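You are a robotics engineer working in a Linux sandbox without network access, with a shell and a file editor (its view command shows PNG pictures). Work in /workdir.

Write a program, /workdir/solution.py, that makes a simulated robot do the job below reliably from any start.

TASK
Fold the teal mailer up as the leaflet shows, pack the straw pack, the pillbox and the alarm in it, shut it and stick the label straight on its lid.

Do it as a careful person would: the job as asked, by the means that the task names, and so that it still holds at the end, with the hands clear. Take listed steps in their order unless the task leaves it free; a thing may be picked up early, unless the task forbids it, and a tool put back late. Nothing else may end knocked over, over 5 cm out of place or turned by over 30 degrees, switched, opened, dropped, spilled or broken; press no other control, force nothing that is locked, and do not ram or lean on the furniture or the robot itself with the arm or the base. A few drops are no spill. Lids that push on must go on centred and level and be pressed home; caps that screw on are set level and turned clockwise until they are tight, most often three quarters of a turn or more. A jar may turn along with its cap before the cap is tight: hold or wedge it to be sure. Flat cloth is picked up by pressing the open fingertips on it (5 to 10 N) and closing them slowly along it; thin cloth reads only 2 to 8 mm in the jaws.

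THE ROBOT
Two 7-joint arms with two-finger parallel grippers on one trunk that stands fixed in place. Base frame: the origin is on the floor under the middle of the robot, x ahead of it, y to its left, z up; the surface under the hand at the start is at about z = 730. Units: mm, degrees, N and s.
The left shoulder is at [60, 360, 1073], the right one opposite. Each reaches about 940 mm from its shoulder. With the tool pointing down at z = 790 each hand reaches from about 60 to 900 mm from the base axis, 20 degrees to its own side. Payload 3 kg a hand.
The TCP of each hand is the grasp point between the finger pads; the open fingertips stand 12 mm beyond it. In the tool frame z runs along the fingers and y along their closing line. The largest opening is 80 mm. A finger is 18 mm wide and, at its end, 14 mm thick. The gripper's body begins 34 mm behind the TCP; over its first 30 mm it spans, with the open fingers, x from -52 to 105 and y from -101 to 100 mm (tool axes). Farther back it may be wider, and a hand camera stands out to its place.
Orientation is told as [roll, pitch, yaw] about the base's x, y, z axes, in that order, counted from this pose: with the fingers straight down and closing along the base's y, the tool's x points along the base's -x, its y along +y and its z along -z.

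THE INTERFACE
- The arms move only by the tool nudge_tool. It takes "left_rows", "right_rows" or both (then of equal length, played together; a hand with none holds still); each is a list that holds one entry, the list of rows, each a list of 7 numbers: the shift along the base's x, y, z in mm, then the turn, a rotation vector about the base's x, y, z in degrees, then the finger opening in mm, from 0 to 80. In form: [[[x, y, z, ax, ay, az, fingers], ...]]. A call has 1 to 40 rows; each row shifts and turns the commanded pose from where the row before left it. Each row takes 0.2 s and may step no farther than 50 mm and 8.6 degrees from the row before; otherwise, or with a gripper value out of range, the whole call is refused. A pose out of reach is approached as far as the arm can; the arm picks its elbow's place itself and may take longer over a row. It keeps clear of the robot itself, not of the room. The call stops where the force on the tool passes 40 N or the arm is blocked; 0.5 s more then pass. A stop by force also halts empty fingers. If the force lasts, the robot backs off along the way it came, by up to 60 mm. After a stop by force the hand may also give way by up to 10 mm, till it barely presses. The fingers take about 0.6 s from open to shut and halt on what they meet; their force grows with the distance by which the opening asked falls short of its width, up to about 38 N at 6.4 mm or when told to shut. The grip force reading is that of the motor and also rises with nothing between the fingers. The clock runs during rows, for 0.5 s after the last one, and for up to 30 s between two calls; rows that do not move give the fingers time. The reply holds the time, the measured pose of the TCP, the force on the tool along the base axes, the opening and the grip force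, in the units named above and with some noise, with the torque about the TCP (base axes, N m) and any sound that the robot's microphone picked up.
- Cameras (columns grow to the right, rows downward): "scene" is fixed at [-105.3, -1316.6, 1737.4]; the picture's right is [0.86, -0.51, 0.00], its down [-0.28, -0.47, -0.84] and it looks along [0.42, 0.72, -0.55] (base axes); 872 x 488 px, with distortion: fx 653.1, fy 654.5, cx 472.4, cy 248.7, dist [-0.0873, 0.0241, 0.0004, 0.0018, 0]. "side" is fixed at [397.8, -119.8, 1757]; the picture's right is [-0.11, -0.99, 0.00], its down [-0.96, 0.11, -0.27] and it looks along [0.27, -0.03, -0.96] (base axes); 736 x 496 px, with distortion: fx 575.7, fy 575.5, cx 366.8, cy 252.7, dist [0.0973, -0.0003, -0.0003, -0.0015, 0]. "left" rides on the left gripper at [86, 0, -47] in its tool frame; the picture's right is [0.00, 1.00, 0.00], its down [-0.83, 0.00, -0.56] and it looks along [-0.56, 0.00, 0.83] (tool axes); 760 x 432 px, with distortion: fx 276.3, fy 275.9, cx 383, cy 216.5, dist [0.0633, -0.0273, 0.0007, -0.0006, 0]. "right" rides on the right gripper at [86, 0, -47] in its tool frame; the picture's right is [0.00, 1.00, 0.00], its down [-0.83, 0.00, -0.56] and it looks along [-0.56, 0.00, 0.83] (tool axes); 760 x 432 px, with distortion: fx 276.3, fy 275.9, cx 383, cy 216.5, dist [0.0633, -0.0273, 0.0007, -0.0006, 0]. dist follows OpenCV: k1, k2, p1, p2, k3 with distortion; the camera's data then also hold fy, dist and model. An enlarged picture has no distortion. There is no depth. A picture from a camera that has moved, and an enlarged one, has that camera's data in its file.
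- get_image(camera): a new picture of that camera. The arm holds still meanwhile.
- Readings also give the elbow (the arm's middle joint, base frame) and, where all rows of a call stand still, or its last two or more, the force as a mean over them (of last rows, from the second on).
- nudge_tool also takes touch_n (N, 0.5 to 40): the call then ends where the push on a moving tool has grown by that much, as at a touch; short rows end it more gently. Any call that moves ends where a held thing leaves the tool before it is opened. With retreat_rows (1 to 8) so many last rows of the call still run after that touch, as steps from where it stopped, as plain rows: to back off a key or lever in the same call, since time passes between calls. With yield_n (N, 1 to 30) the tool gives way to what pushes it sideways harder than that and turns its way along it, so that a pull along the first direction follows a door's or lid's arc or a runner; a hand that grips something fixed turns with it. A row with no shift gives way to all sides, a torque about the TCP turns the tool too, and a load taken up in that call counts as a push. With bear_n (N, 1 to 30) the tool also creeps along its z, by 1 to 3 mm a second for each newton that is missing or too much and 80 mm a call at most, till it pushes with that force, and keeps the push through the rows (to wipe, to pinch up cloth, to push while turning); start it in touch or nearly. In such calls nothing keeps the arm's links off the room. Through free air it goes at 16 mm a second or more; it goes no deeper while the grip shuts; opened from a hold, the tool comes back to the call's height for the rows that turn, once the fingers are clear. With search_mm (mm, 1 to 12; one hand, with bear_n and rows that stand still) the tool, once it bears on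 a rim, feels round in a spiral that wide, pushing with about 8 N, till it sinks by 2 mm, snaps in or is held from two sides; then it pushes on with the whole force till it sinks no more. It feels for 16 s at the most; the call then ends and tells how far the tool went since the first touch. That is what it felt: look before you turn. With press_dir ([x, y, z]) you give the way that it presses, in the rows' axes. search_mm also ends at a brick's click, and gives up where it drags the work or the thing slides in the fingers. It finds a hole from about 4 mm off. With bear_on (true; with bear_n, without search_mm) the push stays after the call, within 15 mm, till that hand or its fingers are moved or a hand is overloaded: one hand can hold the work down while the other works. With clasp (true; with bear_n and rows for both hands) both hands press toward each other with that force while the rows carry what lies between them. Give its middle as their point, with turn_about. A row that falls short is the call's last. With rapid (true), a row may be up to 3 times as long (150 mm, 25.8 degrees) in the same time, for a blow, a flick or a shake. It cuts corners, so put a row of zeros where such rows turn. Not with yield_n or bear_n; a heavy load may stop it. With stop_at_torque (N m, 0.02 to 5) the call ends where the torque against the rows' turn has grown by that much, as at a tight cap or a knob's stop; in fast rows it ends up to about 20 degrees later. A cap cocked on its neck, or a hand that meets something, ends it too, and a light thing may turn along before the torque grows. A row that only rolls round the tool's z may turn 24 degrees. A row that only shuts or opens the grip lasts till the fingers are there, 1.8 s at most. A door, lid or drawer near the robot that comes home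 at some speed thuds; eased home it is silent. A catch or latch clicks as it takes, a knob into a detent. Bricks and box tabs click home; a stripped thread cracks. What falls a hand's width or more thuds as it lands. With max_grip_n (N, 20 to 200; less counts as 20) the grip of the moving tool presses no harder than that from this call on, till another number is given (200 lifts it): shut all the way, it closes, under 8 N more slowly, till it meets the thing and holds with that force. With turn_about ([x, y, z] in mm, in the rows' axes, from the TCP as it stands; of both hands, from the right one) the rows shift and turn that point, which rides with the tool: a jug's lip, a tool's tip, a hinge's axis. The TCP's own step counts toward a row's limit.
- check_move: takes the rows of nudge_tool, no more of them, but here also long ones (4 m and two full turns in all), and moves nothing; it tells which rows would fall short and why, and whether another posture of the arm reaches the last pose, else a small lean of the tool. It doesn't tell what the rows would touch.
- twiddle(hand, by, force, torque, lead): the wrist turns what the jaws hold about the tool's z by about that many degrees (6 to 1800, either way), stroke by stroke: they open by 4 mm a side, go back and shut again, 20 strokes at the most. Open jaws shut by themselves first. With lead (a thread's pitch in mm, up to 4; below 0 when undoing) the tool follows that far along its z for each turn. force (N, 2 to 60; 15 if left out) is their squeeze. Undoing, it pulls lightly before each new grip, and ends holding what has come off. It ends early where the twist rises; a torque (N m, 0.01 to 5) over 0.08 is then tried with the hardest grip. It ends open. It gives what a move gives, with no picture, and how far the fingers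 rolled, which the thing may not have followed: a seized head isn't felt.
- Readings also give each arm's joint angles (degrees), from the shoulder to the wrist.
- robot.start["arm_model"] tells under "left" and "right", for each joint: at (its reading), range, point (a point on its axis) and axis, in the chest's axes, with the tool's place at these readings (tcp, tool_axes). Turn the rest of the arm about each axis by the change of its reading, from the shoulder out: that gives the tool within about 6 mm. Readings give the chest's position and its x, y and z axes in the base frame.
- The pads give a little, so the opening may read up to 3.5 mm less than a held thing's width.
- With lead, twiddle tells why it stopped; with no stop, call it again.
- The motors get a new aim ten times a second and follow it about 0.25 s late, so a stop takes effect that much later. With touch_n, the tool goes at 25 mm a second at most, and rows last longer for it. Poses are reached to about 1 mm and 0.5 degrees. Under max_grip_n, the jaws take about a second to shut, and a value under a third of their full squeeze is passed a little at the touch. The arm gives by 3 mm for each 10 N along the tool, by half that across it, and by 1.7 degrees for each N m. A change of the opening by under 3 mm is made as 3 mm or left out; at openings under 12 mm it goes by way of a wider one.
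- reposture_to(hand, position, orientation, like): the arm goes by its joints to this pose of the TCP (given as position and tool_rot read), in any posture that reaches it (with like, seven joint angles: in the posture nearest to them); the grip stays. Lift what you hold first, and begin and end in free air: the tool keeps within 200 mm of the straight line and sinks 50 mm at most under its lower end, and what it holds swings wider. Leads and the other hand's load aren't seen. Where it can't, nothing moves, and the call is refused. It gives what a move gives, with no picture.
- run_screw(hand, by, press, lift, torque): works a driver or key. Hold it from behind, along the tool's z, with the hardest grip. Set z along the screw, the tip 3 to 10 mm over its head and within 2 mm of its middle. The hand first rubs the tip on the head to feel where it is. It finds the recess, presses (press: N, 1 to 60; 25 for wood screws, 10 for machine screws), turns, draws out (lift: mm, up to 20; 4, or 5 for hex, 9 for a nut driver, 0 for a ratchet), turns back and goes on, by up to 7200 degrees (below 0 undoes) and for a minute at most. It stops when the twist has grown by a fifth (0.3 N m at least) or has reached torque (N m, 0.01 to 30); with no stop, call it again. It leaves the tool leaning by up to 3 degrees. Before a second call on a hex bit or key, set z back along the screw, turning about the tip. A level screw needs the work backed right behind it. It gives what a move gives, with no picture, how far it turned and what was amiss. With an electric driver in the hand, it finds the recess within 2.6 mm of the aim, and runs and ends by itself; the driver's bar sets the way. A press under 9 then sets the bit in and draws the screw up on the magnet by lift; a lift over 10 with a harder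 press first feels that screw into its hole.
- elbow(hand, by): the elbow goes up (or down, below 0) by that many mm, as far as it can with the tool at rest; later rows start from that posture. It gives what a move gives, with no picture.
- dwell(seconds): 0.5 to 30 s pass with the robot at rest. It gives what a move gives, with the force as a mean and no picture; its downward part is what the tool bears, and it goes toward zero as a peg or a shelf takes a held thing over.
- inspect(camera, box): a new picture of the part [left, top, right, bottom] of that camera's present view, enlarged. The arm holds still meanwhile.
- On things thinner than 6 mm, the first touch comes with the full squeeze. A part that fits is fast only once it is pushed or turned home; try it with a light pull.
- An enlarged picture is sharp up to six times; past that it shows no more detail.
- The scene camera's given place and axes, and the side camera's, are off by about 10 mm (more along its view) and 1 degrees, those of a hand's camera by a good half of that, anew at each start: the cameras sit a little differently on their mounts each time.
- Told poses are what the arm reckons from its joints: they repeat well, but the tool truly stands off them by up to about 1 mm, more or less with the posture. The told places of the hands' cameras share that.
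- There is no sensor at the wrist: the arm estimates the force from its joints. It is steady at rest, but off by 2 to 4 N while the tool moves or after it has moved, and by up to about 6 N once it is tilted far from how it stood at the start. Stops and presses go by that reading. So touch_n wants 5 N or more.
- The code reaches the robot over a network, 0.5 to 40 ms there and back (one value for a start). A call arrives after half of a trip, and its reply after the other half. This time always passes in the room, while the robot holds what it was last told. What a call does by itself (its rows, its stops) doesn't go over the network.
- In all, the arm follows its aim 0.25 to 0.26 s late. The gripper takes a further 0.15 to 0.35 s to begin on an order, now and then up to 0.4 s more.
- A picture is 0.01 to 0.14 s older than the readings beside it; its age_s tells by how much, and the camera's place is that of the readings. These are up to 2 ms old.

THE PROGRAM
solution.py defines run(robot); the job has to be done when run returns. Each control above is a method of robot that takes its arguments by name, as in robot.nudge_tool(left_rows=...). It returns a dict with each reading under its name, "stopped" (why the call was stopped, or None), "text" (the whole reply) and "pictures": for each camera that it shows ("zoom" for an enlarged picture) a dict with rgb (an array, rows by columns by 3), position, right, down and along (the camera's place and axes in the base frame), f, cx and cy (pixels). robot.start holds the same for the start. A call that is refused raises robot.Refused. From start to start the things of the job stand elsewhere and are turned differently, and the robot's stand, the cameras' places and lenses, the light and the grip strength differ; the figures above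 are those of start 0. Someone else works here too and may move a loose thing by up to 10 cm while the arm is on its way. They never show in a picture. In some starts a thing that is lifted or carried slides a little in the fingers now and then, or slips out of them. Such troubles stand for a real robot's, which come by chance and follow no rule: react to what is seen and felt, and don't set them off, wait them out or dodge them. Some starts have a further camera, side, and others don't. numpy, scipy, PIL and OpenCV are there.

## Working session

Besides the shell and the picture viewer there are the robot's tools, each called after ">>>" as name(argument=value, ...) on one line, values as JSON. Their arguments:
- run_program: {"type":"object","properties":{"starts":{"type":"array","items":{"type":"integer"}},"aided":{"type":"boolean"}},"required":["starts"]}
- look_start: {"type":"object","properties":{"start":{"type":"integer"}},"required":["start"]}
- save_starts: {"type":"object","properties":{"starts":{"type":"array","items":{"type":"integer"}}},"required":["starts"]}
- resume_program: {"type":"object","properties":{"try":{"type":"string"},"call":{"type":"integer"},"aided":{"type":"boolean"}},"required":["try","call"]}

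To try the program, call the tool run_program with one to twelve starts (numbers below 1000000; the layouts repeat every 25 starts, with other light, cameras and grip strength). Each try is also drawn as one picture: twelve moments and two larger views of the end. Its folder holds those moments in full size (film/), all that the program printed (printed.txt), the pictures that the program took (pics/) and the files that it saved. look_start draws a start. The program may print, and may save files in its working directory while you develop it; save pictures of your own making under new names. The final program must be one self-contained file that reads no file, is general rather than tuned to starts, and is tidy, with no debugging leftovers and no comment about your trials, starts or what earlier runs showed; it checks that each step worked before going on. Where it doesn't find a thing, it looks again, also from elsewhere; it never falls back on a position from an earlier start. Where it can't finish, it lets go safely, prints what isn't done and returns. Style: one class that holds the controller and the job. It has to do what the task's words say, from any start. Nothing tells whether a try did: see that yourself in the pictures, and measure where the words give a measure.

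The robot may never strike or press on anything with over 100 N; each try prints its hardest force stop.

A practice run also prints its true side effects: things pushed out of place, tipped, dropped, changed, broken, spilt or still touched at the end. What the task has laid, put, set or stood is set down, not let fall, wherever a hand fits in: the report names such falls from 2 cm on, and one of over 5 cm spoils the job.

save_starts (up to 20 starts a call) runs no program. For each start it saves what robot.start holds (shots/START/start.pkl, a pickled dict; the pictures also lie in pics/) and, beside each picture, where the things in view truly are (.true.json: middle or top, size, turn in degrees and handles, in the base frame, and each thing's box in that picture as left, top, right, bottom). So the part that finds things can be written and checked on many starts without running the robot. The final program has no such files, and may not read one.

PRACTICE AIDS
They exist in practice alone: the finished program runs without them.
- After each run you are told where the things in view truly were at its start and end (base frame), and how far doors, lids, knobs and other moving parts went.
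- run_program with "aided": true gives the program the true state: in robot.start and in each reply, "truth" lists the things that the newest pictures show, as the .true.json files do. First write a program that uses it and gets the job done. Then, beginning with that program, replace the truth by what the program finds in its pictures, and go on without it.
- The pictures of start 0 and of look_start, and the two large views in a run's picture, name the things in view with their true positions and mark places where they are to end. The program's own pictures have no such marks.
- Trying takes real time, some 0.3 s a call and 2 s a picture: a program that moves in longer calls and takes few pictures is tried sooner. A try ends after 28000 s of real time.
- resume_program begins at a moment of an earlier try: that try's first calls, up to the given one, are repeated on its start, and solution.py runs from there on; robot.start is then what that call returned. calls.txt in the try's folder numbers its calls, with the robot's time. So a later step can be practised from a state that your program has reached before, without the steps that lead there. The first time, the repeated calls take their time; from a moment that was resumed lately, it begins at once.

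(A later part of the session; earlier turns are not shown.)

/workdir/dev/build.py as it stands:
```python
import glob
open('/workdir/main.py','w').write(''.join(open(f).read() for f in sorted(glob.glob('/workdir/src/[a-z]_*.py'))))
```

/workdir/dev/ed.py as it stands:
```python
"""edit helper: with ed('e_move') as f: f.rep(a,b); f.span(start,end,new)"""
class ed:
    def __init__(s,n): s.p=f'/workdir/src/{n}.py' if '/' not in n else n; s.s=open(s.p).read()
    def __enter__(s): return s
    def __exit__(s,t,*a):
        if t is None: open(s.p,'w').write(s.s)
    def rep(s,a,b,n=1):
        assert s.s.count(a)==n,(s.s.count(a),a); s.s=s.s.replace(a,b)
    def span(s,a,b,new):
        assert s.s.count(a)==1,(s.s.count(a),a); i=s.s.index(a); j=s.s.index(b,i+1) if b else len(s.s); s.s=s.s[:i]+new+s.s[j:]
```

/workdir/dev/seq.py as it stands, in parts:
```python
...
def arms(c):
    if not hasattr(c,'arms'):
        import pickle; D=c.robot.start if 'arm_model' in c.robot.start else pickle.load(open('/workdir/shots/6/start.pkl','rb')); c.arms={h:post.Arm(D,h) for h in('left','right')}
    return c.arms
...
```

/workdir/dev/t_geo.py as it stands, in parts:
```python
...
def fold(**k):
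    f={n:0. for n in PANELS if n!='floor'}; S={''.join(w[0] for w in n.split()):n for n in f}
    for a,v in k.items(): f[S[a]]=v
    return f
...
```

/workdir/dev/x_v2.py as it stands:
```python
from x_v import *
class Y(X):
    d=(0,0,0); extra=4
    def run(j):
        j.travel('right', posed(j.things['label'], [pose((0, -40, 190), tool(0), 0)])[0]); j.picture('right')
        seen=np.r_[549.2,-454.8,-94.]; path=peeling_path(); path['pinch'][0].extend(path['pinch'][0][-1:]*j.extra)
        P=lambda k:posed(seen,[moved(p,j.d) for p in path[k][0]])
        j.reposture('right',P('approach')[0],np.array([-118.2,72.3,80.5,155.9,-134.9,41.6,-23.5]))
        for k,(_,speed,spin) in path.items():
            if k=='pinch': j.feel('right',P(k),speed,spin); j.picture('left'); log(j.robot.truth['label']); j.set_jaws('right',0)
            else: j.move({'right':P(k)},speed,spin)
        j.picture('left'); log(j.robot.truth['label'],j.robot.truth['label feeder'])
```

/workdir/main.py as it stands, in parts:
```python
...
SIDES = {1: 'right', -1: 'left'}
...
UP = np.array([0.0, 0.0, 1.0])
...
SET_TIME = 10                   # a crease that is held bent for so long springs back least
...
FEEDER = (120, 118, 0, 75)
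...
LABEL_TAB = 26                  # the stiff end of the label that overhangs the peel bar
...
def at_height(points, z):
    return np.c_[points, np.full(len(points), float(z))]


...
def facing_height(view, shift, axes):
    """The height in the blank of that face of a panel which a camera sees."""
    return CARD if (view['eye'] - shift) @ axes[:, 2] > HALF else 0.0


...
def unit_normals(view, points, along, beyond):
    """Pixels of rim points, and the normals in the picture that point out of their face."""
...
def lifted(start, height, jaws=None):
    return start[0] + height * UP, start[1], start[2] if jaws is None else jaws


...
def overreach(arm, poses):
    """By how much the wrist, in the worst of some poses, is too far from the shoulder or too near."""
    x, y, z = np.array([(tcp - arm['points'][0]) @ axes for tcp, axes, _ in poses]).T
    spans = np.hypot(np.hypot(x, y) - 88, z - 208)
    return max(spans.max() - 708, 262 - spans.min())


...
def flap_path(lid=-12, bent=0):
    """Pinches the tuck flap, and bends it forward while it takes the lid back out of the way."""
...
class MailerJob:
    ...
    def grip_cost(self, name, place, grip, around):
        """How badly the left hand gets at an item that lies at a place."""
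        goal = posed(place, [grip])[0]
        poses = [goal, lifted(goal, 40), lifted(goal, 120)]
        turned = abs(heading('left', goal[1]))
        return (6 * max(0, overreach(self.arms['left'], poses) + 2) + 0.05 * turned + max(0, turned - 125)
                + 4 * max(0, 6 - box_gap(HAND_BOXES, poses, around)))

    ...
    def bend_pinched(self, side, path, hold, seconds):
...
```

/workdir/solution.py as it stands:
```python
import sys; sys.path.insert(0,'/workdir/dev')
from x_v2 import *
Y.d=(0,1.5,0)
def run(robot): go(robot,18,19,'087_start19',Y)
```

```bash
cd /workdir/dev; export OMP_NUM_THREADS=1 OPENBLAS_NUM_THREADS=1; cat > e_tmp.py <<'E'
from ed import ed
with ed('a_head') as f:
    f.rep('''        near = facing_height(view, shift, axes)
        points = at_height(panel['rim'], near)
''','''        points = at_height(panel['rim'], facing_height(view, shift, axes))
''')
    f.rep('''step; also gives the misses before it and the uncertainty."""''','''step; also gives the misses before it."""''')
    f.rep('''    inverse = np.linalg.inv(slopes.T @ (slopes * weights[:, None]) + np.diag(1 / spread ** 2))
    step = inverse @ (slopes.T @ (miss * weights) + (start - prior) / spread ** 2)
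    return start - step, miss, np.sqrt(np.diag(inverse))''','''    step = np.linalg.solve(slopes.T @ (slopes * weights[:, None]) + np.diag(1 / spread ** 2),
                           slopes.T @ (miss * weights) + (start - prior) / spread ** 2)
    return start - step, miss''')
with ed('f_see') as f:
    f.rep("values, miss, doubt = refine","values, miss = refine")
    f.rep('''        self.doubt = doubt[:3]
        self.rms = np.median(np.abs(miss))
''','')
    f.rep('''            pixels, normals = unit_normals(view, points @ axes.T + shift, np.cross(UP, beyond) @ axes.T, beyond @ axes.T)
''','''            pixels, normals = unit_normals(view, points @ axes.T + shift,
                                           np.cross(UP, beyond) @ axes.T, beyond @ axes.T)
''')
with ed('h_job') as f:
    f.rep('''        side = min(SIDES, key=lambda side: overreach(self.arms[SIDES[side]], grips[side] + [lifted(grips[side][0], 80)]))
''','''        side = min(SIDES, key=lambda side: overreach(self.arms[SIDES[side]],
                                                     grips[side] + [lifted(grips[side][0], 80)]))
''')
    f.rep('''            self.bend_pinched(-1, flap_path(self.fold['lid'], self.fold['tuck flap']), 'top of the front wall', SET_TIME)
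''','''            path = flap_path(self.fold['lid'], self.fold['tuck flap'])
            self.bend_pinched(-1, path, 'top of the front wall', SET_TIME)
''')
    f.rep('''            except (RuntimeError, self.robot.Refused) as trouble:
                print(f'Gave up''','''            except (RuntimeError, ValueError, self.robot.Refused) as trouble:
                print(f'Gave up''')
with ed('c_paths') as f:
    f.rep("np.array([0, LABEL_TAB - 40, FEEDER[3] + 1])","np.array([0, LABEL_TAB - 41, FEEDER[3] + 1])")
E
python e_tmp.py; python build.py; cat > unused.py <<'E'
import ast,re
src=open('/workdir/main.py').read(); T=ast.parse(src); names=[]
for n in T.body:
    if isinstance(n,(ast.FunctionDef,ast.ClassDef)): names.append(n.name)
    if isinstance(n,ast.ClassDef): names+=[m.name for m in n.body if isinstance(m,ast.FunctionDef)]
    if isinstance(n,ast.Assign):
        for t in n.targets: names+=[x.id for x in ast.walk(t) if isinstance(x,ast.Name)]
    if isinstance(n,(ast.Import,ast.ImportFrom)): names+=[a.asname or a.name for a in n.names]
print('unused',[n for n in names if len(re.findall(r'\b%s\b'%n,src))<2])
print('attrs',[a for a in set(re.findall(r'self\.(\w+)',src)) if len(re.findall(r'\b%s\b'%a,src))<3 and a not in names])
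for f in ast.walk(T):
    if isinstance(f,ast.FunctionDef):
        loads={x.id for x in ast.walk(f) if isinstance(x,ast.Name) and isinstance(x.ctx,ast.Load)}
        st={x.id for x in ast.walk(f) if isinstance(x,ast.Name) and isinstance(x.ctx,ast.Store)}|{a.arg for a in f.args.args}
        u=st-loads-{'_','self'}
        if u: print(f.name,u)
print('long',[i+1 for i,l in enumerate(src.split('\n')) if len(l)>120])
E
python unused.py; cat ../src/c_paths.py
```

```text
unused ['__init__']
attrs []
grip_cost {'name'}
long []


# ---------------------------------------------------------------------------- the hands' paths
# A path is a dict of strokes; a stroke is (poses in the mailer's frame, mm a row, degrees a row).

def resting_on(point, axes, jaws):
    return pose(point, axes, jaws, lowest_corner(axes, jaws))


REST = pose((170, 0, TRAVEL), tool(0, 12, 0), 80)
ASIDE = moved(REST, (55, 0, 0))
# Ways to hold the mailer down: the pose at the touch, and the force.
HOLDS = {'beside the floor': (resting_on((100, 21, CARD), tool(90, 21, 90), 80), 24),
         'outer wall': (resting_on((147, 0, CARD), tool(0, 20, 0), 50), 20),
         'top of the front wall': (pose((55, -57, 63.5), leaning(-15, 0), 0, (0, 95, -34)), 19),
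         'top of the side wall': (pose((86.5, -15, 65.2), tool(0), 0, (-52, 0, -45)), 20)}


def poses_of(path):
    return [step for poses, _, _ in path.values() for step in poses]


def working(place, stage):
    """The sweep of both hands through the poses of a stage of the work."""
    return [(HAND_BOXES, posed(place, poses, side)) for side, poses in stage.items()]


def caging(corner, camera, z=0.8, out=0):
    """Shut fingertips in a corner of the blank's outline, between an ear and a side."""
    tip = np.array((153, 63.5) if camera % 180 else (148, 68.5)) + out
    return pose((*corner * tip, z), tool(camera), 0)


def grips_for(name):
    """Ways to grip an item, in its own frame: (pose, width, awkwardness). Only 0 to 10 can pack."""
    length, width = THINGS[name][0][:2]
    ways = [(camera, width, shift) for camera in (0, 180) for shift in (0, -18, 18)]
    ways += [(camera, length, 0) for camera in (90, 270) if length < 70]
    return [(pose((shift, 0, 8), tool(camera, lean, camera + 180), min(span + 18, 80)), span,
             abs(shift) / 4 + lean + 25 * (span != width))
            for camera, span, shift in ways for lean in (0, 20, 32, 44)]


def front_wall_path():
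    """One pad hooks the wall where it overhangs the table, raises it and bends it well over."""
    def hook(out, z, lean, jaws, depth):
        return pose((58, -51.5 - out, z), tool(0, lean, -90), jaws, (0, jaws / 2, TIP - depth))

    def swung(angle):
        cos, sin = cos_sin(angle)
        length, depth = (62.5, np.interp(angle, [30, 90], [6, 12])) if angle <= 90 else (50, 0)
        return hook(length * cos + HALF * sin - np.interp(angle, [0, 15, 40, 80], [3.2, 4.4, 3, 0]),
                    HALF + length * sin - HALF * cos, np.interp(angle, [50, 90], [18, 5]),
                    np.interp(angle, [90, 135], [80, 30]), depth)

    return dict(approach=([hook(76, 60, 18, 80, 6), hook(76, 14, 18, 80, 6)], 25, 8),
                touch=([hook(71, 0, 18, 80, 6), hook(59.5, 0, 18, 80, 6)], 2, 8),
                lift=([swung(angle) for angle in (4, 8, 14, 20, 30, 40, 50, 60, 70, 80, 90)], 3, 8),
                bend=([swung(angle) for angle in (105, 120, 135, 145, 151)], 4, 8),
                leave=([hook(out, z, 5, 30, 0) for out, z in ((-25, 48), (15, 50), (15, 100))], 10, 8))


def clamp(jaws=0, x=55, right=8, forward=0, z=46):
    """The front wall between the pads, which make it lean forward by some degrees. They take only
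    its upper part: card that sits deeper may catch on a finger."""
    return swung_about(pose((x, -51.5, z), leaning(right, 0, 0), jaws), np.array([0, -51.5, HALF]), [forward, 0, 0])


def tilted(start, angle, pivot):
    """A pose that rides with the mailer while its right side is tilted up about the line X = pivot."""
    return swung_about(start, np.array([pivot, 0, 0.0]), [0, -angle, 0])


def tilting(start, angles, pivot):
    """The same for the hand of the other side, through some angles."""
    return [tilted(start, -angle, -pivot) for angle in angles]


def finely(rows, parts):
    """The rows of a table, with further ones put in between them."""
    return np.array([np.interp(np.arange(0, len(rows) - 0.99, 1 / parts), range(len(rows)), column)
                     for column in np.transpose(rows)]).T


BACK_CLAMP = clamp(0, -20, -10, 7)
BACK_PIVOT = -215
EAR_CLAMP = clamp(0, 66, 12, 6)


def back_raising(wall=0, lid=0):
    """The mailer's tilt, and the slopes of the back wall and the lid, while these are raised."""
    rows = [(tilt, max(wall, low), slope) for tilt, low, slope in ((21, 12, 22), (16, 30, 38), (8, 50, 50))
            if slope > lid + 5]
    return finely([(np.interp(lid, [22, 38, 55], [21, 16, 0]), wall, lid), *rows, (0, 70, 52)], 3)


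def wing_pinch(wall, lid, jaws=0):
    """Fingers that come from the side onto a wing, for given slopes of the back wall and the lid."""
    cos, sin = cos_sin(wall)
    ridge = np.array([0, 51.5 + 63 * cos, HALF + 63 * sin])
    return swung_about(pose(ridge + [104, 0, 57], tool(0, 50, 0), jaws), ridge, [lid - 90, 0, 0])


def back_wall_path(raising):
    """Pinches a wing of the lid while the mailer is tilted; bends the back wall well over under the
    hand that holds the front wall, and then the lid upright again."""
    def through(*slopes):
        return [wing_pinch(*pair) for pair in finely(slopes, 3)]

    rise = [tilted(wing_pinch(wall, lid), tilt, BACK_PIVOT) for tilt, wall, lid in raising]
    entry, rest = gripping(rise[0], 80), wing_pinch(85, 73, 40)
    return dict(approach=([lifted(withdrawn(entry, 65), 110), withdrawn(entry, 65)], 25, 8),
                enter=([entry], 10, 8),
                rise=(rise, 7, 4),
                bend=(through((70, 52), (100, 51), (125, 47), (151, 47)), 4, 4),
                right=(through((140, 46), (105, 49), (75, 56), (68, 74), (68, 92)), 6, 4),
                ease=(through((68, 92), (76, 78), (85, 73)), 6, 4),
                leave=([withdrawn(rest, 55), lifted(withdrawn(rest, 55), 100)], 20, 8))


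def righting_path(wall=68, lid=65):
    """Sets the back wall upright again after it has given way."""
    entry, rest = wing_pinch(wall, lid, 70), wing_pinch(87, 81, 40)
    return dict(approach=([lifted(withdrawn(entry, 65), 60), withdrawn(entry, 65), entry], 15, 8),
                bend=([wing_pinch(91, 85)], 4, 4),
                ease=([gripping(rest, 0)], 4, 4),
                leave=([withdrawn(rest, 55), lifted(withdrawn(rest, 55), 100)], 20, 8))


def ear_push(end, angle, length, z, axes, jaws, fingers, height):
    """The pose in which fingers touch the ear at the front (end -1) or back (1) from outside."""
    cos, sin = cos_sin(angle)
    along, inward = np.array([cos, -end * sin, 0]), np.array([-sin, -end * cos, 0])
    corners = np.array([(side * (9 + up / 24), finger * (jaws / 2 + out * (14 + up / 3)), TIP - up)
                        for side in (1, -1) for finger in fingers for out in (0, 1) for up in (0, height)])
    lead = corners @ axes.T @ inward
    weights = np.exp(lead - lead.max())
    tcp = [90, end * 52.5, 0] + length * along - HALF * inward - axes @ (weights @ corners / weights.sum())
    tcp[2] += z - min((tcp + axes @ [0, finger * (jaws / 2 + 7), TIP])[2] for finger in fingers)
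    return tcp, axes, jaws


EAR_BENDS = (0, 15, 32, 50, 70, 90, 108, 125, 140, 155, 165)


def back_ear_path(wall=84, ear=0):
    """One finger reaches behind the ear, under the lid's wing, and sweeps it well inward."""
    def push(angle, out=0, up=0):
        yaw, lean, z, jaws = (np.interp(angle, (-16, 15, 50, 90, 125, 155), values) for values in (
            (0, 0, -30, -70, -90, -90), (37, 30, 25, 25, 26, 30), (30, 30, 33, 35, 35, 36), (80, 64, 34, 34, 34, 34)))
        return ear_push(1, angle, 38 + out, z + up, tool(yaw, lean, yaw), jaws, (-1,), 14)

    behind = 8 + 0.55 * (90 - wall) - 45 * cos_sin(min(ear, -12))[1]
    return dict(approach=([moved(push(0, out, up), (0, behind, 0)) for out, up in ((55, 50), (30, 5), (3, 0))], 20, 8),
                bend=([push(angle) for angle in EAR_BENDS], 6, 5),
                leave=([push(140, -6), push(118, -12), push(104, -14, 6), push(104, -14, 70)], 10, 8))


def front_ear_path():
    def push(angle, up=0):
        right, forward, length, z = (np.interp(angle, (0, 45, 90, 130, 155), values) for values in (
            (8, 20, 21, 15, 12), (14, 12, 6, 6, 6), (41, 41, 37, 33, 35), (26, 28, 29, 28, 27)))
        return ear_push(-1, angle, length, z + up, leaning(right, forward), 0, (1, -1), 18)

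    return dict(approach=([push(-36, 70), push(-36)], 20, 8),
                bend=([push(angle) for angle in EAR_BENDS], 6, 5),
                leave=([push(angle) for angle in (140, 115, 90, 70)] + [push(70, 70)], 10, 8))


SIDE_LENGTH = 131               # from the outer wall's crease to the end of the inner wall


def roll_path(raised=0):
    """Raises a side unless it is raised already, rolls its inner wall over the ears, and pinches
    the double wall together. The pinch leans inward, which lifts the inner wall's tab along."""
    def tip(out, z, lean=22, depth=0):
        return pose((93.3 + out, -15, z), tool(0, lean, 0), 0, (-9, 0, TIP - depth))

    def heel(x, z, lean, jaws):
        return pose((x, -22, z), leaning(lean, 11), jaws, (0, jaws / 2 + 14, TIP))

    def pad(x, z, jaws, lean=0, forward=0, finger=1):
        return pose((x, -22, z), leaning(lean, forward), jaws, (0, finger * jaws / 2, TIP))

    def outer_pad(x, z, jaws=80, lean=22, forward=11):
        return pad(x, z, jaws, lean, forward, -1)

    pinch = [pad(68, 24, 32, -6), pad(76, 22, 23, -13)] + [pad(83, 22, 8, -13)] * 4 + [pad(85.3, 25, 8)] * 4
    ending = dict(pinch=(pinch, 4, 4), leave=([pad(72, 100, 36, 0, 10), pose((190, -40, 130), tool(-60), 36)], 15, 8))
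    if raised:
        x, z = np.array([118, -8]) + 63 * np.array(cos_sin(raised))
        return dict(approach=([outer_pad(x + 15, 130), outer_pad(x, min(z, 45))], 20, 8),
                    over=([outer_pad(118, 45), outer_pad(96, 45)] + [outer_pad(96, 45, 58)] * 4
                          + [outer_pad(96, 37, 52, 11, 6), outer_pad(96, 29, 44, 0, 0)], 4, 4), **ending)
    lift = [tip(*(SIDE_LENGTH + 1) * np.array(cos_sin(angle)), 24, 20) for angle in (14, 20, 30, 42, 55)]
    over = ((118, 107, 22, 40), (93, 110, 22, 80), (72, 107, 22, 80), (56, 95, 22, 80),
            (45, 80, 22, 80), (40, 73, 21, 80))
    return dict(approach=([tip(SIDE_LENGTH + 16, 120), tip(SIDE_LENGTH + 16, 30)], 25, 8),
                wedge=([tip(SIDE_LENGTH + 16, 14), lift[0]], 6, 8),
                lift=(lift + [pose((162, -18, 88), leaning(24, 7, -45), 0), heel(143, 97, 22, 0)], 6, 6),
                over=([heel(*point) for point in over], 4, 8),
                down=([pad(50, 52, 56, 14, 8), pad(54, 38, 48, 6, 3), pad(60, 29, 44)], 4, 8), **ending)


def lid_point(x, tilt, up, flap=0, along=0, out=0):
    """A point up the lid, which tilts forward from upright, and along its flap; out of their faces."""
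    (cos, sin), (flap_cos, flap_sin) = cos_sin(tilt), cos_sin(tilt + flap)
    return np.array([x, 51.5 - up * sin - along * flap_sin + out * flap_cos,
                     63 + HALF + up * cos + along * flap_cos + out * flap_sin])


FLAP_BEND = 118                 # the flap keeps some spring, which is what holds the lid shut
FLAP_REST = 0.6 * FLAP_BEND
SHUT = {'lid': 90, 'tuck flap': 90}


def flap_path(lid=-12, bent=0):
    """Pinches the tuck flap, and bends it forward while it takes the lid back out of the way."""
    def pinch(tilt, flap, jaws=0, along=35):
        return pose(lid_point(20, tilt, 100, flap, along), tool(0, tilt + flap, -90), jaws)

    bend = ((-20, 24), (-35, 44), (-52, 64), (-68, 82), (-80, 95), (-90, 106), (-101, FLAP_BEND))
    return dict(approach=([pinch(lid, bent, 70, 90), pinch(lid, bent, 70)], 20, 8),
                bend=([pinch(tilt, flap) for tilt, flap in bend if tilt < lid or flap == FLAP_BEND], 8, 4),
                ease=([pinch(-80, 94), pinch(-62, FLAP_REST + 2)], 8, 4),
                leave=([pinch(-62, FLAP_REST + 2, 30, 100)], 20, 8))


def wing_path():
    """One pad hooks a wing of the lid, which leans back, and bends it well over the lid."""
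    def hook(out, z, lean, jaws, tilt=0, up=42, back=28):
        lid, axes = turn([32 + tilt, 0, 0]), leaning(lean, -back)
        tcp, _, _ = pose((82 + out, up, z), axes, jaws, (0, -jaws / 2, TIP))
        return lid_point(0, 0, 0) + lid @ tcp, lid @ axes, jaws

    def swung(angle, tilt=0):
        lean = np.interp(angle, [0, 60], [32, 43])
        cos, sin = cos_sin(angle)
        inward = np.array(cos_sin(90 - lean) if angle < 90 - lean else (cos, sin))
        out, z = (54 * np.array([cos, sin]) - 12 * inward
                  + np.interp(angle, [120, 160], [HALF, 7]) * np.array([sin, -cos]))
        return hook(out, z, lean, np.interp(angle, [30, 90], [80, 40]), tilt,
                    np.interp(angle, [60, 130], [42, 37]), np.interp(angle, [100, 160], [28, 14]))

    bend = ((0, 0), (20, 3), (40, 3), (60, 3), (80, 2), (100, 0), (120, -3), (135, -6), (148, -9), (158, -11))
    return dict(approach=([hook(66, 70, 32, 80), hook(58, -22, 32, 80), hook(47, -22, 32, 80)], 20, 8),
                bend=([swung(*angles) for angles in bend], 6, 5),
                leave=([swung(135, -5), swung(110, -2), swung(85), hook(16, 44, 43, 40), hook(60, 90, 35, 40)], 12, 8))


def packing_path(shift, width, z):
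    """Takes an item, gripped 8 mm over its foot, down between the front wall and the lid."""
    lean = 10 if z < 30 else 6
    low = max(z + 9 + width / 2 * cos_sin(lean)[1], 27)

    def tip(y, height, jaws=0):
        return pose((shift, y, height), tool(0, lean, -90), jaws)

    return dict(bring=([tip(-30, 130)], 25, 8),
                approach=([tip(-15, 95), tip(3, low + 25)], 15, 8),
                lower=([tip(3, low)], 4, 8),
                leave=([tip(3, low + 25, width + 6), tip(-15, 95, width + 6), tip(-40, 170, width + 6)], 15, 8))


def lid_raising_path():
    """The fingers push the lid from behind, far enough forward that it stays about upright."""
    def push(tilt, lean, depth, up=101):
        return pose(lid_point(25, tilt, up, out=HALF), tool(-90, lean, 90), 0, (9, 0, TIP - depth))

    return dict(approach=([push(-40, 20, -90, 150), push(-76, 20, 12, 115), push(-76, 20, 12)], 25, 8),
                bend=([push(tilt, 20, 14) for tilt in (-60, -45, -30)] + [push(-18, 15, 14), push(0, 10, 0, 82)]
                      + [push(tilt, 5, 0, 80) for tilt in (20, 35, 50)], 7, 4),
                leave=([push(tilt, 5, 0, 80) for tilt in (35, 20, 0)] + [push(-5, 5, 0, 170)], 15, 8))


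def closing_path(jaws=46):
    """The fingers straddle the flap's crease, curl the flap in past the front wall and push it home."""
    def straddle(tilt, flap, below):
        rear = lid_point(-15, tilt, 100 - below, out=HALF)
        front = min((lid_point(-15, tilt, 100, flap, along, HALF) for along in np.arange(20, 56, 0.25)),
                    key=lambda point: abs(np.linalg.norm(point - rear) - jaws))
        _, y, z = rear - front
        return pose((rear + front) / 2, tool(0, np.degrees(np.arctan2(z, y)), -90), jaws)

    def push(tilt, lean, below):
        return pose(lid_point(-15, tilt, 100 - below, out=HALF), tool(0, lean, -90), jaws, (0, -jaws / 2, TIP))

    curl = [straddle(*angles) for angles in (
        (8, FLAP_REST, 14), (20, FLAP_REST + 4, 20), (30, 85, 27), (38, 100, 35),
        (44, 110, 41), (50, 115, 44), (56, 115, 45), (62, 114, 45))]
    home = [push(*angles) for angles in ((64, 20, 40), (66, 8, 34), (70, -5, 30), (78, -12, 28), (86, -12, 28))]
    tcp, axes, _ = curl[0]
    return dict(approach=([(tcp + [0, 25, 90], axes, jaws), (tcp + [0, 25, 6], axes, jaws)], 25, 8),
                curl=(curl, 4, 4), home=(home, 4, 4))


def peeling_path(lean=45):
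    """In the label's frame: the lower pad carries the end of the tab up along its arc while the jaws
    close on it; then the label is peeled off."""
    axes, root = tool(0, lean, -90), np.array([0, LABEL_TAB - 41, FEEDER[3] + 1])

    def under(angle, jaws):
        end = root + LABEL_TAB * np.array([0, -1, 1]) * (0, *cos_sin(angle))
        return pose(end, axes, jaws, (0, -np.sign(axes[2, 1]) * jaws / 2, TIP - LABEL_GRIP))

    entry = lifted(under(0, 42), -6)
    return dict(approach=([moved(entry, (0, -25, 90)), moved(entry, (0, -25, 0))], 15, 8),
                enter=([entry], 4, 8),
                pinch=([under(0, 42), under(15, 30), under(30, 13)] + [under(lean, 0)] * 2, 2, 8),
                peel=([pose((0, y, FEEDER[3] + z), axes, 0)
                       for y, z in ((-18, 26), (-5, 48), (5, 70), (5, 110))], 4, 8))


def laying_path():
    """Lowers the hanging label till its far end lies on the lid; draws the fingers off its tab."""
    def tip(y, z, jaws=0):
        return pose((LABEL_X, y, LID_TOP + z), tool(0, 52, -90), jaws, (0, 0, TIP - 4))

    return dict(approach=([tip(-9, 130), tip(-9, 58)], 15, 8),
                lay=([tip(-9.3, 44.5), tip(-17.5, 31), tip(-21.5, 19)], 3, 8),
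                release=([tip(-17.5, 24, 13)] * 4, 3, 8),
                leave=([tip(-25, 26, 13), tip(-40, 30, 13), tip(-60, 34, 13)], 3, 8),
                away=([tip(-70, 130, 13)], 25, 8))


# The peeled label in the tool's frame; the left hand's hold on it, and the pose from which that hand sees it.
LABEL_HELD = np.array([(x, y, TIP - LABEL_GRIP + z) for x in (-27.5, 27.5) for y, z in ((0, 0), (0, 26), (7, 80))])
LABEL_PIN = resting_on((LABEL_X, 32, LID_TOP), tool(90, 32, 90), 0)
LABEL_WATCH = moved(LABEL_PIN, (0, 58, 80))


def stage_poses(*uses):
    """All poses that the right (1) and the left hand (-1) pass, from (side, poses) pairs."""
    return {side: [step for other, poses in uses if other == side for step in poses] for side in SIDES}


def holding(*names):
    return [HOLDS[name][0] for name in names]


WALL_STAGE = stage_poses((1, holding('beside the floor') + tilting(BACK_CLAMP, back_raising()[:, 0], BACK_PIVOT)),
                         (-1, poses_of(front_wall_path()) + poses_of(back_wall_path(back_raising()))))
TRAY_STAGE = stage_poses(
    *[(side, poses_of(path)) for side in SIDES
      for path in (back_ear_path(), righting_path(), front_ear_path(), roll_path())],
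    *[(side, holding('outer wall') + [clamp(), EAR_CLAMP]) for side in SIDES])
LID_STAGE = stage_poses(
    *[(side, poses_of(wing_path())) for side in SIDES],
    (1, holding('top of the front wall', 'top of the side wall') + poses_of(laying_path())),
    (-1, poses_of(flap_path()) + poses_of(lid_raising_path())))
```

```bash
cd /workdir/dev; cat > e_tmp.py <<'E'
from ed import ed
with ed('g_plan') as f:
    f.rep("def grip_cost(self, name, place, grip, around)","def grip_cost(self, place, grip, around)")
    f.rep("self.grip_cost(name, place,","self.grip_cost(place,",2)
with ed('c_paths') as f:
    f.rep('''    close on it; then the label is peeled off."""''','''    close on it; then the label is peeled off. It aims 1 mm short, as a tab that is too deep in jams."""''')
E
python e_tmp.py; python build.py; python unused.py; cd ..; printf "import sys; sys.path.insert(0,'/workdir/dev')\nfrom wrap import *\ndef run(robot): go(robot)\n" > /workdir/solution.py; cp main.py dev/main_092.py
```

```text
unused ['__init__']
attrs []
long []
```

>>> run_program(starts=[209,300,301,302,303,304,305,307,312,315,318,319], aided=true)

```text
start 209: the program ran to its end; ended at 1233 s after 581 calls; force stops 0; side effects: none; picture: runs/092_start209/film.png
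truly, at the start (base frame, mm): teal mailer middle [492.0, -24.0, 731.0], turned -67.0 degrees; straw pack middle [633.0, 275.0, 738.0], turned 94.0 degrees; teal mailer inside top [496.0, -22.0, 733.0], turned -67.0 degrees; pillbox middle [470.0, 439.0, 738.0], turned -133.0 degrees; alarm middle [411.0, 276.0, 737.0], turned 27.0 degrees; label middle [570.0, -351.0, 805.0], turned -102.0 degrees; teal mailer left inner wall middle [416.0, 155.0, 731.0], turned to -0.0 degrees (shut 90.0, open 0.0); teal mailer left wall top middle [430.0, 123.0, 731.0], turned to -0.0 degrees (shut 90.0, open 0.0); teal mailer left back ear middle [523.0, 112.0, 731.0], turned to 0.0 degrees (shut 90.0, open 0.0); teal mailer right outer wall middle [541.0, -139.0, 731.0], turned to -0.0 degrees (shut 90.0, open 0.0); teal mailer right wall top middle [555.0, -171.0, 731.0], turned to -0.0 degrees (shut 90.0, open 0.0); teal mailer left lid wing middle [602.0, 137.0, 731.0], turned to 0.0 degrees (shut 90.0, open 0.0); teal mailer right inner wall middle [568.0, -202.0, 731.0], turned to -0.0 degrees (shut 90.0, open 0.0); teal mailer right front ear middle [461.0, -159.0, 731.0], turned to -0.0 degrees (shut 90.0, open 0.0); teal mailer left outer wall middle [443.0, 91.0, 731.0], turned to -0.0 degrees (shut 90.0, open 0.0); teal mailer right back ear middle [611.0, -95.0, 731.0], turned to 0.0 degrees (shut 90.0, open 0.0)
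truly, at the end (base frame, mm): teal mailer middle [480.0, -3.0, 731.0], turned -90.0 degrees; straw pack middle [485.0, -1.0, 741.0], turned 90.0 degrees; teal mailer inside top [484.0, -3.0, 733.0], turned -90.0 degrees; pillbox middle [485.0, -3.0, 757.0], turned -90.0 degrees; alarm middle [484.0, 0.0, 772.0], turned 90.0 degrees; label middle [484.0, -24.0, 794.0], turned -90.0 degrees; teal mailer left wall top middle [480.0, 87.0, 794.0], turned to 90.7 degrees (shut 90.0, open 0.0); teal mailer right wall top middle [480.0, -93.0, 794.0], turned to 93.4 degrees (shut 90.0, open 0.0); teal mailer left lid wing middle [482.0, 77.0, 769.0], turned to 94.8 degrees (shut 90.0, open 0.0); teal mailer right lid wing middle [482.0, -85.0, 769.0], turned to 90.6 degrees (shut 90.0, open 0.0); teal mailer left outer wall middle [480.0, 91.0, 763.0], turned to 89.6 degrees (shut 90.0, open 0.0); teal mailer right outer wall middle [480.0, -96.0, 763.0], turned to 89.6 degrees (shut 90.0, open 0.0); teal mailer left inner wall middle [480.0, 84.0, 764.0], turned to 88.7 degrees (shut 90.0, open 0.0); teal mailer right inner wall middle [480.0, -89.0, 763.0], turned to 85.9 degrees (shut 90.0, open 0.0); teal mailer left front ear middle [451.0, 87.0, 762.0], turned to 89.4 degrees (shut 90.0, open 0.0); teal mailer left back ear middle [509.0, 87.0, 761.0], turned to 89.5 degrees (shut 90.0, open 0.0)
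truly, parts that move: teal mailer left inner wall turns from 90 (shut) to 0 (open) degrees: -0 at the start, -0 to 108.7 on the way, 88.7 at the end; teal mailer left wall top turns from 90 (shut) to 0 (open) degrees: -0 at the start, -0 to 97.9 on the way, 90.7 at the end; teal mailer left back ear turns from 90 (shut) to 0 (open) degrees: 0 at the start, -25.4 to 150.5 on the way, 89.5 at the end; teal mailer right outer wall turns from 90 (shut) to 0 (open) degrees: -0 at the start, -0.1 to 90.4 on the way, 89.6 at the end; teal mailer right wall top turns from 90 (shut) to 0 (open) degrees: -0 at the start, -0 to 93.6 on the way, 93.4 at the end; teal mailer left lid wing turns from 90 (shut) to 0 (open) degrees: 0 at the start, -2.2 to 159.7 on the way, 94.8 at the end; teal mailer right inner wall turns from 90 (shut) to 0 (open) degrees: -0 at the start, -0 to 118.7 on the way, 85.9 at the end; teal mailer right front ear turns from 90 (shut) to 0 (open) degrees: -0 at the start, -24 to 153.8 on the way, 89.4 at the end
The mailer is folded, packed, shut and labelled.

start 300: the program ran to its end; ended at 843 s after 405 calls; force stops 9, the hardest at 56 N; side effects: kit box left dust is still touched; picture: runs/092_start300/film.png
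truly, at the start (base frame, mm): teal mailer middle [615.0, -197.0, 731.0], turned -50.0 degrees; straw pack middle [654.0, 167.0, 738.0], turned -102.0 degrees; teal mailer inside top [618.0, -195.0, 733.0], turned -50.0 degrees; pillbox middle [544.0, 79.0, 738.0], turned -176.0 degrees; alarm middle [730.0, 230.0, 737.0], turned -99.0 degrees; label middle [617.0, -499.0, 805.0], turned -97.0 degrees; teal mailer right front ear middle [624.0, -336.0, 731.0], turned to -0.0 degrees (shut 90.0, open 0.0); teal mailer front wall middle [552.0, -250.0, 731.0], turned to 0.0 degrees (shut 90.0, open 0.0); teal mailer right outer wall middle [695.0, -293.0, 731.0], turned to -0.0 degrees (shut 90.0, open 0.0); teal mailer right wall top middle [717.0, -320.0, 731.0], turned to -0.0 degrees (shut 90.0, open 0.0); teal mailer right inner wall middle [739.0, -346.0, 731.0], turned to -0.0 degrees (shut 90.0, open 0.0); teal mailer right back ear middle [750.0, -231.0, 731.0], turned to 0.0 degrees (shut 90.0, open 0.0); label feeder middle [660.0, -505.0, 767.0], turned -97.0 degrees; teal mailer back wall middle [679.0, -144.0, 731.0], turned to -0.0 degrees (shut 90.0, open 0.0); teal mailer left front ear middle [480.0, -163.0, 731.0], turned to -0.0 degrees (shut 90.0, open 0.0); teal mailer left inner wall middle [491.0, -48.0, 731.0], turned to -0.0 degrees (shut 90.0, open 0.0)
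truly, at the end (base frame, mm): teal mailer middle [456.0, 117.0, 849.0], turned -91.0 degrees; straw pack middle [656.0, 167.0, 738.0], turned -101.0 degrees; pillbox middle [715.0, 402.0, 738.0], turned 180.0 degrees; alarm middle [730.0, 230.0, 737.0], turned -99.0 degrees; label middle [617.0, -499.0, 805.0], turned -97.0 degrees; teal mailer left lid wing middle [500.0, 242.0, 945.0], turned to 0.9 degrees (shut 90.0, open 0.0); teal mailer tuck flap middle [491.0, 153.0, 1040.0], turned to 12.2 degrees (shut 90.0, open 0.0); teal mailer lid middle [499.0, 139.0, 965.0], turned to -4.3 degrees (shut 90.0, open 0.0); teal mailer left wall top middle [450.0, 217.0, 893.0], turned to 92.1 degrees (shut 90.0, open 0.0); teal mailer right lid wing middle [498.0, 35.0, 984.0], turned to -0.6 degrees (shut 90.0, open 0.0); teal mailer left back ear middle [482.0, 211.0, 864.0], turned to 89.5 degrees (shut 90.0, open 0.0); teal mailer left outer wall middle [454.0, 215.0, 862.0], turned to 89.6 degrees (shut 90.0, open 0.0); teal mailer left inner wall middle [454.0, 208.0, 864.0], turned to 87.3 degrees (shut 90.0, open 0.0); teal mailer back wall middle [504.0, 123.0, 885.0], turned to 90.3 degrees (shut 90.0, open 0.0); teal mailer right back ear middle [481.0, 34.0, 898.0], turned to 89.4 degrees (shut 90.0, open 0.0); teal mailer right wall top middle [449.0, 40.0, 928.0], turned to 89.7 degrees (shut 90.0, open 0.0)
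truly, parts that move: teal mailer right front ear turns from 90 (shut) to 0 (open) degrees: -0 at the start, -20.8 to 156.1 on the way, 89.5 at the end; teal mailer front wall turns from 90 (shut) to 0 (open) degrees: 0 at the start, 0 to 143.9 on the way, 90.5 at the end; teal mailer right outer wall turns from 90 (shut) to 0 (open) degrees: -0 at the start, -0.1 to 90.4 on the way, 89.6 at the end; teal mailer right wall top turns from 90 (shut) to 0 (open) degrees: -0 at the start, -0 to 91.4 on the way, 89.7 at the end; teal mailer right inner wall turns from 90 (shut) to 0 (open) degrees: -0 at the start, -0 to 118.8 on the way, 89.6 at the end; teal mailer right back ear turns from 90 (shut) to 0 (open) degrees: 0 at the start, -9.2 to 149.8 on the way, 89.4 at the end; teal mailer back wall turns from 90 (shut) to 0 (open) degrees: -0 at the start, -0 to 145.7 on the way, 90.3 at the end; teal mailer left front ear turns from 90 (shut) to 0 (open) degrees: -0 at the start, -20.8 to 155.7 on the way, 89.5 at the end
Interrupted: stopped in row 3 (left hand): the force on the tool passed its limit at 40 N (the readings are from after the stop); the commanded pose is now the measured one
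Interrupted: stopped in row 4 (left hand): the force on the tool passed its limit at 40 N (the readings are from after the stop); the commanded pose is now the measured one
Interrupted: stopped in row 4 (left hand): the force on the tool passed its limit at 40 N (the readings are from after the stop); the commanded pose is now the measured one
Interrupted: stopped in row 3 (left hand): the force on the tool passed its limit at 40 N (the readings are from after the stop); the commanded pose is now the measured one
Interrupted: no success in 4 tries
Interrupted: stopped in row 4 (left hand): the force on the tool passed its limit at 40 N (the readings are from after the stop); the commanded pose is now the measured one
Interrupted: stopped in row 4 (left hand): the force on the tool passed its limit at 40 N (the readings are from after the stop); the commanded pose is now the measured one
Interrupted: stopped in row 4 (left hand): the force on the tool passed its limit at 40 N (the readings are from after the stop); the commanded pose is now the measured one
Interrupted: stopped in row 4 (left hand): the force on the tool passed its limit at 56 N (the readings are from after the stop); the commanded pose is now the measured one
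Interrupted: no success in 4 tries
Interrupted: stopped in row 4 (left hand): the force on the tool passed its limit at 44 N (the readings are from after the stop); the commanded pose is now the measured one
Interrupted: the mailer does not look as it should
Gave up (the mailer does not look as it should). Not done: fold the tuck flap; fold the right wing; fold the left wing; pack the straw pack; pack the pillbox; pack the alarm; raise the lid; shut the lid; stick the label on; smooth the label down.

start 301: the program ran to its end; ended at 1180 s after 532 calls; force stops 0; side effects: none; picture: runs/092_start301/film.png
truly, at the start (base frame, mm): teal mailer middle [587.0, 11.0, 731.0], turned -77.0 degrees; straw pack middle [718.0, 434.0, 738.0], turned -97.0 degrees; teal mailer inside top [591.0, 12.0, 733.0], turned -77.0 degrees; pillbox middle [807.0, 318.0, 738.0], turned 124.0 degrees; alarm middle [572.0, 371.0, 737.0], turned -153.0 degrees; label middle [725.0, -372.0, 805.0], turned -102.0 degrees; teal mailer front wall middle [506.0, -7.0, 731.0], turned to 0.0 degrees (shut 90.0, open 0.0); teal mailer right front ear middle [532.0, -116.0, 731.0], turned to -0.0 degrees (shut 90.0, open 0.0); teal mailer left inner wall middle [544.0, 200.0, 731.0], turned to -0.0 degrees (shut 90.0, open 0.0); teal mailer right outer wall middle [614.0, -111.0, 731.0], turned to -0.0 degrees (shut 90.0, open 0.0); teal mailer left wall top middle [552.0, 167.0, 731.0], turned to -0.0 degrees (shut 90.0, open 0.0); teal mailer right wall top middle [622.0, -145.0, 731.0], turned to -0.0 degrees (shut 90.0, open 0.0); teal mailer left front ear middle [483.0, 103.0, 731.0], turned to -0.0 degrees (shut 90.0, open 0.0); teal mailer left outer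 wall middle [559.0, 133.0, 731.0], turned to -0.0 degrees (shut 90.0, open 0.0); teal mailer right inner wall middle [629.0, -178.0, 731.0], turned to -0.0 degrees (shut 90.0, open 0.0); teal mailer back wall middle [668.0, 30.0, 731.0], turned to -0.0 degrees (shut 90.0, open 0.0)
truly, at the end (base frame, mm): teal mailer middle [482.0, -2.0, 731.0], turned -89.0 degrees; straw pack middle [487.0, 0.0, 741.0], turned -89.0 degrees; teal mailer inside top [486.0, -2.0, 733.0], turned -89.0 degrees; pillbox middle [486.0, 0.0, 757.0], turned 91.0 degrees; alarm middle [486.0, 1.0, 772.0], turned -90.0 degrees; label middle [485.0, -21.0, 794.0], turned -89.0 degrees; teal mailer left wall top middle [481.0, 89.0, 794.0], turned to 90.8 degrees (shut 90.0, open 0.0); teal mailer right wall top middle [483.0, -92.0, 794.0], turned to 92.1 degrees (shut 90.0, open 0.0); teal mailer left lid wing middle [483.0, 79.0, 769.0], turned to 93.3 degrees (shut 90.0, open 0.0); teal mailer right lid wing middle [485.0, -83.0, 769.0], turned to 91.4 degrees (shut 90.0, open 0.0); teal mailer left outer wall middle [481.0, 92.0, 763.0], turned to 89.6 degrees (shut 90.0, open 0.0); teal mailer right outer wall middle [483.0, -95.0, 763.0], turned to 89.6 degrees (shut 90.0, open 0.0); teal mailer left inner wall middle [481.0, 85.0, 764.0], turned to 88.5 degrees (shut 90.0, open 0.0); teal mailer right inner wall middle [483.0, -88.0, 764.0], turned to 87.2 degrees (shut 90.0, open 0.0); teal mailer left front ear middle [452.0, 88.0, 762.0], turned to 89.4 degrees (shut 90.0, open 0.0); teal mailer right front ear middle [454.0, -92.0, 762.0], turned to 89.5 degrees (shut 90.0, open 0.0)
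truly, parts that move: teal mailer front wall turns from 90 (shut) to 0 (open) degrees: 0 at the start, -0.1 to 144.8 on the way, 89.3 at the end; teal mailer right front ear turns from 90 (shut) to 0 (open) degrees: -0 at the start, -23.1 to 159.3 on the way, 89.5 at the end; teal mailer left inner wall turns from 90 (shut) to 0 (open) degrees: -0 at the start, -0 to 105.8 on the way, 88.5 at the end; teal mailer right outer wall turns from 90 (shut) to 0 (open) degrees: -0 at the start, -0.1 to 90.5 on the way, 89.6 at the end; teal mailer left wall top turns from 90 (shut) to 0 (open) degrees: -0 at the start, -0 to 97.8 on the way, 90.8 at the end; teal mailer right wall top turns from 90 (shut) to 0 (open) degrees: -0 at the start, -0 to 92.5 on the way, 92.1 at the end; teal mailer left front ear turns from 90 (shut) to 0 (open) degrees: -0 at the start, -23.1 to 153.9 on the way, 89.4 at the end; teal mailer left outer wall turns from 90 (shut) to 0 (open) degrees: -0 at the start, -0.1 to 90.4 on the way, 89.6 at the end
The mailer is folded, packed, shut and labelled.

start 302: the program ran to its end; ended at 254 s after 112 calls; force stops 0; side effects: alarm was let fall 3 cm into its place; picture: runs/092_start302/film.png
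truly, at the start (base frame, mm): teal mailer middle [550.0, -129.0, 731.0], turned -91.0 degrees; straw pack middle [551.0, 356.0, 738.0], turned 20.0 degrees; teal mailer inside top [554.0, -129.0, 733.0], turned -91.0 degrees; pillbox middle [744.0, 181.0, 738.0], turned -162.0 degrees; alarm middle [861.0, 8.0, 737.0], turned 115.0 degrees; label middle [613.0, -456.0, 805.0], turned -78.0 degrees; teal mailer right outer wall middle [549.0, -254.0, 731.0], turned to -0.0 degrees (shut 90.0, open 0.0); teal mailer left inner wall middle [552.0, 64.0, 731.0], turned to -0.0 degrees (shut 90.0, open 0.0); teal mailer right wall top middle [549.0, -289.0, 731.0], turned to -0.0 degrees (shut 90.0, open 0.0); teal mailer right front ear middle [468.0, -241.0, 731.0], turned to -0.0 degrees (shut 90.0, open 0.0); teal mailer right back ear middle [631.0, -243.0, 731.0], turned to 0.0 degrees (shut 90.0, open 0.0); teal mailer right inner wall middle [549.0, -323.0, 731.0], turned to -0.0 degrees (shut 90.0, open 0.0); teal mailer front wall middle [468.0, -129.0, 731.0], turned to 0.0 degrees (shut 90.0, open 0.0); teal mailer back wall middle [634.0, -130.0, 731.0], turned to -0.0 degrees (shut 90.0, open 0.0); teal mailer left wall top middle [552.0, 31.0, 731.0], turned to -0.0 degrees (shut 90.0, open 0.0); teal mailer right lid wing middle [714.0, -236.0, 731.0], turned to 0.0 degrees (shut 90.0, open 0.0)
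truly, at the end (base frame, mm): teal mailer middle [550.0, -129.0, 731.0], turned -91.0 degrees; straw pack middle [599.0, 383.0, 738.0], turned 90.0 degrees; teal mailer inside top [554.0, -129.0, 733.0], turned -91.0 degrees; pillbox middle [744.0, 181.0, 738.0], turned -162.0 degrees; alarm middle [852.0, 38.0, 737.0], turned 116.0 degrees; label middle [613.0, -456.0, 805.0], turned -78.0 degrees; teal mailer right wall top middle [549.0, -289.0, 731.0], turned to -0.0 degrees (shut 90.0, open 0.0); teal mailer left wall top middle [552.0, 31.0, 731.0], turned to -0.0 degrees (shut 90.0, open 0.0); teal mailer right inner wall middle [549.0, -323.0, 731.0], turned to -0.0 degrees (shut 90.0, open 0.0); teal mailer left inner wall middle [552.0, 64.0, 731.0], turned to -0.0 degrees (shut 90.0, open 0.0); teal mailer right outer wall middle [549.0, -254.0, 731.0], turned to -0.0 degrees (shut 90.0, open 0.0); teal mailer left outer wall middle [552.0, -4.0, 731.0], turned to -0.0 degrees (shut 90.0, open 0.0); teal mailer right back ear middle [631.0, -243.0, 731.0], turned to 0.0 degrees (shut 90.0, open 0.0); teal mailer left front ear middle [470.0, -16.0, 731.0], turned to -0.0 degrees (shut 90.0, open 0.0); teal mailer left back ear middle [633.0, -18.0, 731.0], turned to 0.0 degrees (shut 90.0, open 0.0); teal mailer right front ear middle [468.0, -241.0, 731.0], turned to -0.0 degrees (shut 90.0, open 0.0)
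truly, parts that move: teal mailer right outer wall turns from 90 (shut) to 0 (open) degrees: -0 at the start, -0 to -0 on the way, -0 at the end; teal mailer left inner wall turns from 90 (shut) to 0 (open) degrees: -0 at the start, -0 to -0 on the way, -0 at the end; teal mailer right wall top turns from 90 (shut) to 0 (open) degrees: -0 at the start, -0 to -0 on the way, -0 at the end; teal mailer right front ear turns from 90 (shut) to 0 (open) degrees: -0 at the start, -0 to -0 on the way, -0 at the end; teal mailer right back ear turns from 90 (shut) to 0 (open) degrees: 0 at the start, 0 to 0 on the way, 0 at the end; teal mailer right inner wall turns from 90 (shut) to 0 (open) degrees: -0 at the start, -0 to -0 on the way, -0 at the end; teal mailer front wall turns from 90 (shut) to 0 (open) degrees: 0 at the start, 0 to 0 on the way, 0 at the end; teal mailer back wall turns from 90 (shut) to 0 (open) degrees: -0 at the start, -0 to -0 on the way, -0 at the end
Interrupted: the item slipped out of the fingers
Interrupted: the item slipped out of the fingers
Interrupted: left hand out of reach, approached as far as the arm can
Interrupted: left hand out of reach, approached as far as the arm can
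Interrupted: left hand out of reach, approached as far as the arm can
Gave up (no success in 4 tries). Not done: make room; raise the front wall; raise the back wall; fold in the right back ear; fold in the right front ear; fold in the left back ear; fold in the left front ear; roll the right side over; roll the left side over; fold the tuck flap; fold the right wing; fold the left wing; pack the straw pack; pack the pillbox; pack the alarm; raise the lid; shut the lid; stick the label on; smooth the label down.

start 303: the program ran to its end; ended at 1196 s after 557 calls; force stops 0; side effects: none; picture: runs/092_start303/film.png
truly, at the start (base frame, mm): teal mailer middle [505.0, 33.0, 731.0], turned -71.0 degrees; straw pack middle [687.0, 451.0, 738.0], turned -169.0 degrees; teal mailer inside top [508.0, 34.0, 733.0], turned -71.0 degrees; pillbox middle [558.0, 292.0, 738.0], turned -87.0 degrees; alarm middle [725.0, 298.0, 737.0], turned 0.0 degrees; label middle [669.0, -275.0, 805.0], turned -93.0 degrees; teal mailer right outer wall middle [546.0, -85.0, 731.0], turned to -0.0 degrees (shut 90.0, open 0.0); teal mailer right wall top middle [557.0, -118.0, 731.0], turned to -0.0 degrees (shut 90.0, open 0.0); teal mailer right front ear middle [465.0, -100.0, 731.0], turned to -0.0 degrees (shut 90.0, open 0.0); teal mailer right inner wall middle [569.0, -150.0, 731.0], turned to -0.0 degrees (shut 90.0, open 0.0); teal mailer right back ear middle [619.0, -46.0, 731.0], turned to 0.0 degrees (shut 90.0, open 0.0); teal mailer front wall middle [427.0, 6.0, 731.0], turned to 0.0 degrees (shut 90.0, open 0.0); teal mailer back wall middle [583.0, 60.0, 731.0], turned to -0.0 degrees (shut 90.0, open 0.0); teal mailer left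 inner wall middle [441.0, 216.0, 731.0], turned to -0.0 degrees (shut 90.0, open 0.0); teal mailer right lid wing middle [694.0, -12.0, 731.0], turned to 0.0 degrees (shut 90.0, open 0.0); teal mailer left wall top middle [452.0, 184.0, 731.0], turned to -0.0 degrees (shut 90.0, open 0.0)
truly, at the end (base frame, mm): teal mailer middle [478.0, -1.0, 731.0], turned -88.0 degrees; straw pack middle [482.0, 1.0, 741.0], turned -88.0 degrees; teal mailer inside top [482.0, -1.0, 733.0], turned -88.0 degrees; pillbox middle [482.0, 0.0, 757.0], turned -89.0 degrees; alarm middle [479.0, 2.0, 772.0], turned 93.0 degrees; label middle [480.0, -20.0, 794.0], turned -88.0 degrees; teal mailer right wall top middle [481.0, -91.0, 794.0], turned to 93.7 degrees (shut 90.0, open 0.0); teal mailer left wall top middle [476.0, 90.0, 794.0], turned to 91.4 degrees (shut 90.0, open 0.0); teal mailer right lid wing middle [482.0, -81.0, 769.0], turned to 93.8 degrees (shut 90.0, open 0.0); teal mailer right outer wall middle [481.0, -94.0, 763.0], turned to 89.6 degrees (shut 90.0, open 0.0); teal mailer left lid wing middle [478.0, 80.0, 769.0], turned to 94.5 degrees (shut 90.0, open 0.0); teal mailer left outer wall middle [476.0, 93.0, 763.0], turned to 89.6 degrees (shut 90.0, open 0.0); teal mailer right inner wall middle [481.0, -87.0, 763.0], turned to 85.6 degrees (shut 90.0, open 0.0); teal mailer left inner wall middle [476.0, 86.0, 764.0], turned to 87.9 degrees (shut 90.0, open 0.0); teal mailer left back ear middle [504.0, 90.0, 761.0], turned to 89.5 degrees (shut 90.0, open 0.0); teal mailer left front ear middle [446.0, 89.0, 762.0], turned to 89.4 degrees (shut 90.0, open 0.0)
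truly, parts that move: teal mailer right outer wall turns from 90 (shut) to 0 (open) degrees: -0 at the start, -0.1 to 90.4 on the way, 89.6 at the end; teal mailer right wall top turns from 90 (shut) to 0 (open) degrees: -0 at the start, -0 to 93.9 on the way, 93.7 at the end; teal mailer right front ear turns from 90 (shut) to 0 (open) degrees: -0 at the start, -17.4 to 155.1 on the way, 89.4 at the end; teal mailer right inner wall turns from 90 (shut) to 0 (open) degrees: -0 at the start, -0 to 114.9 on the way, 85.6 at the end; teal mailer right back ear turns from 90 (shut) to 0 (open) degrees: 0 at the start, -8.7 to 150.8 on the way, 89.5 at the end; teal mailer front wall turns from 90 (shut) to 0 (open) degrees: 0 at the start, 0 to 142.7 on the way, 89.3 at the end; teal mailer back wall turns from 90 (shut) to 0 (open) degrees: -0 at the start, -0 to 145.5 on the way, 91.1 at the end; teal mailer left inner wall turns from 90 (shut) to 0 (open) degrees: -0 at the start, -0 to 109.7 on the way, 87.9 at the end
The mailer is folded, packed, shut and labelled.

start 304: the program ran to its end; ended at 1177 s after 556 calls; force stops 2, the hardest at 51 N; side effects: none; picture: runs/092_start304/film.png
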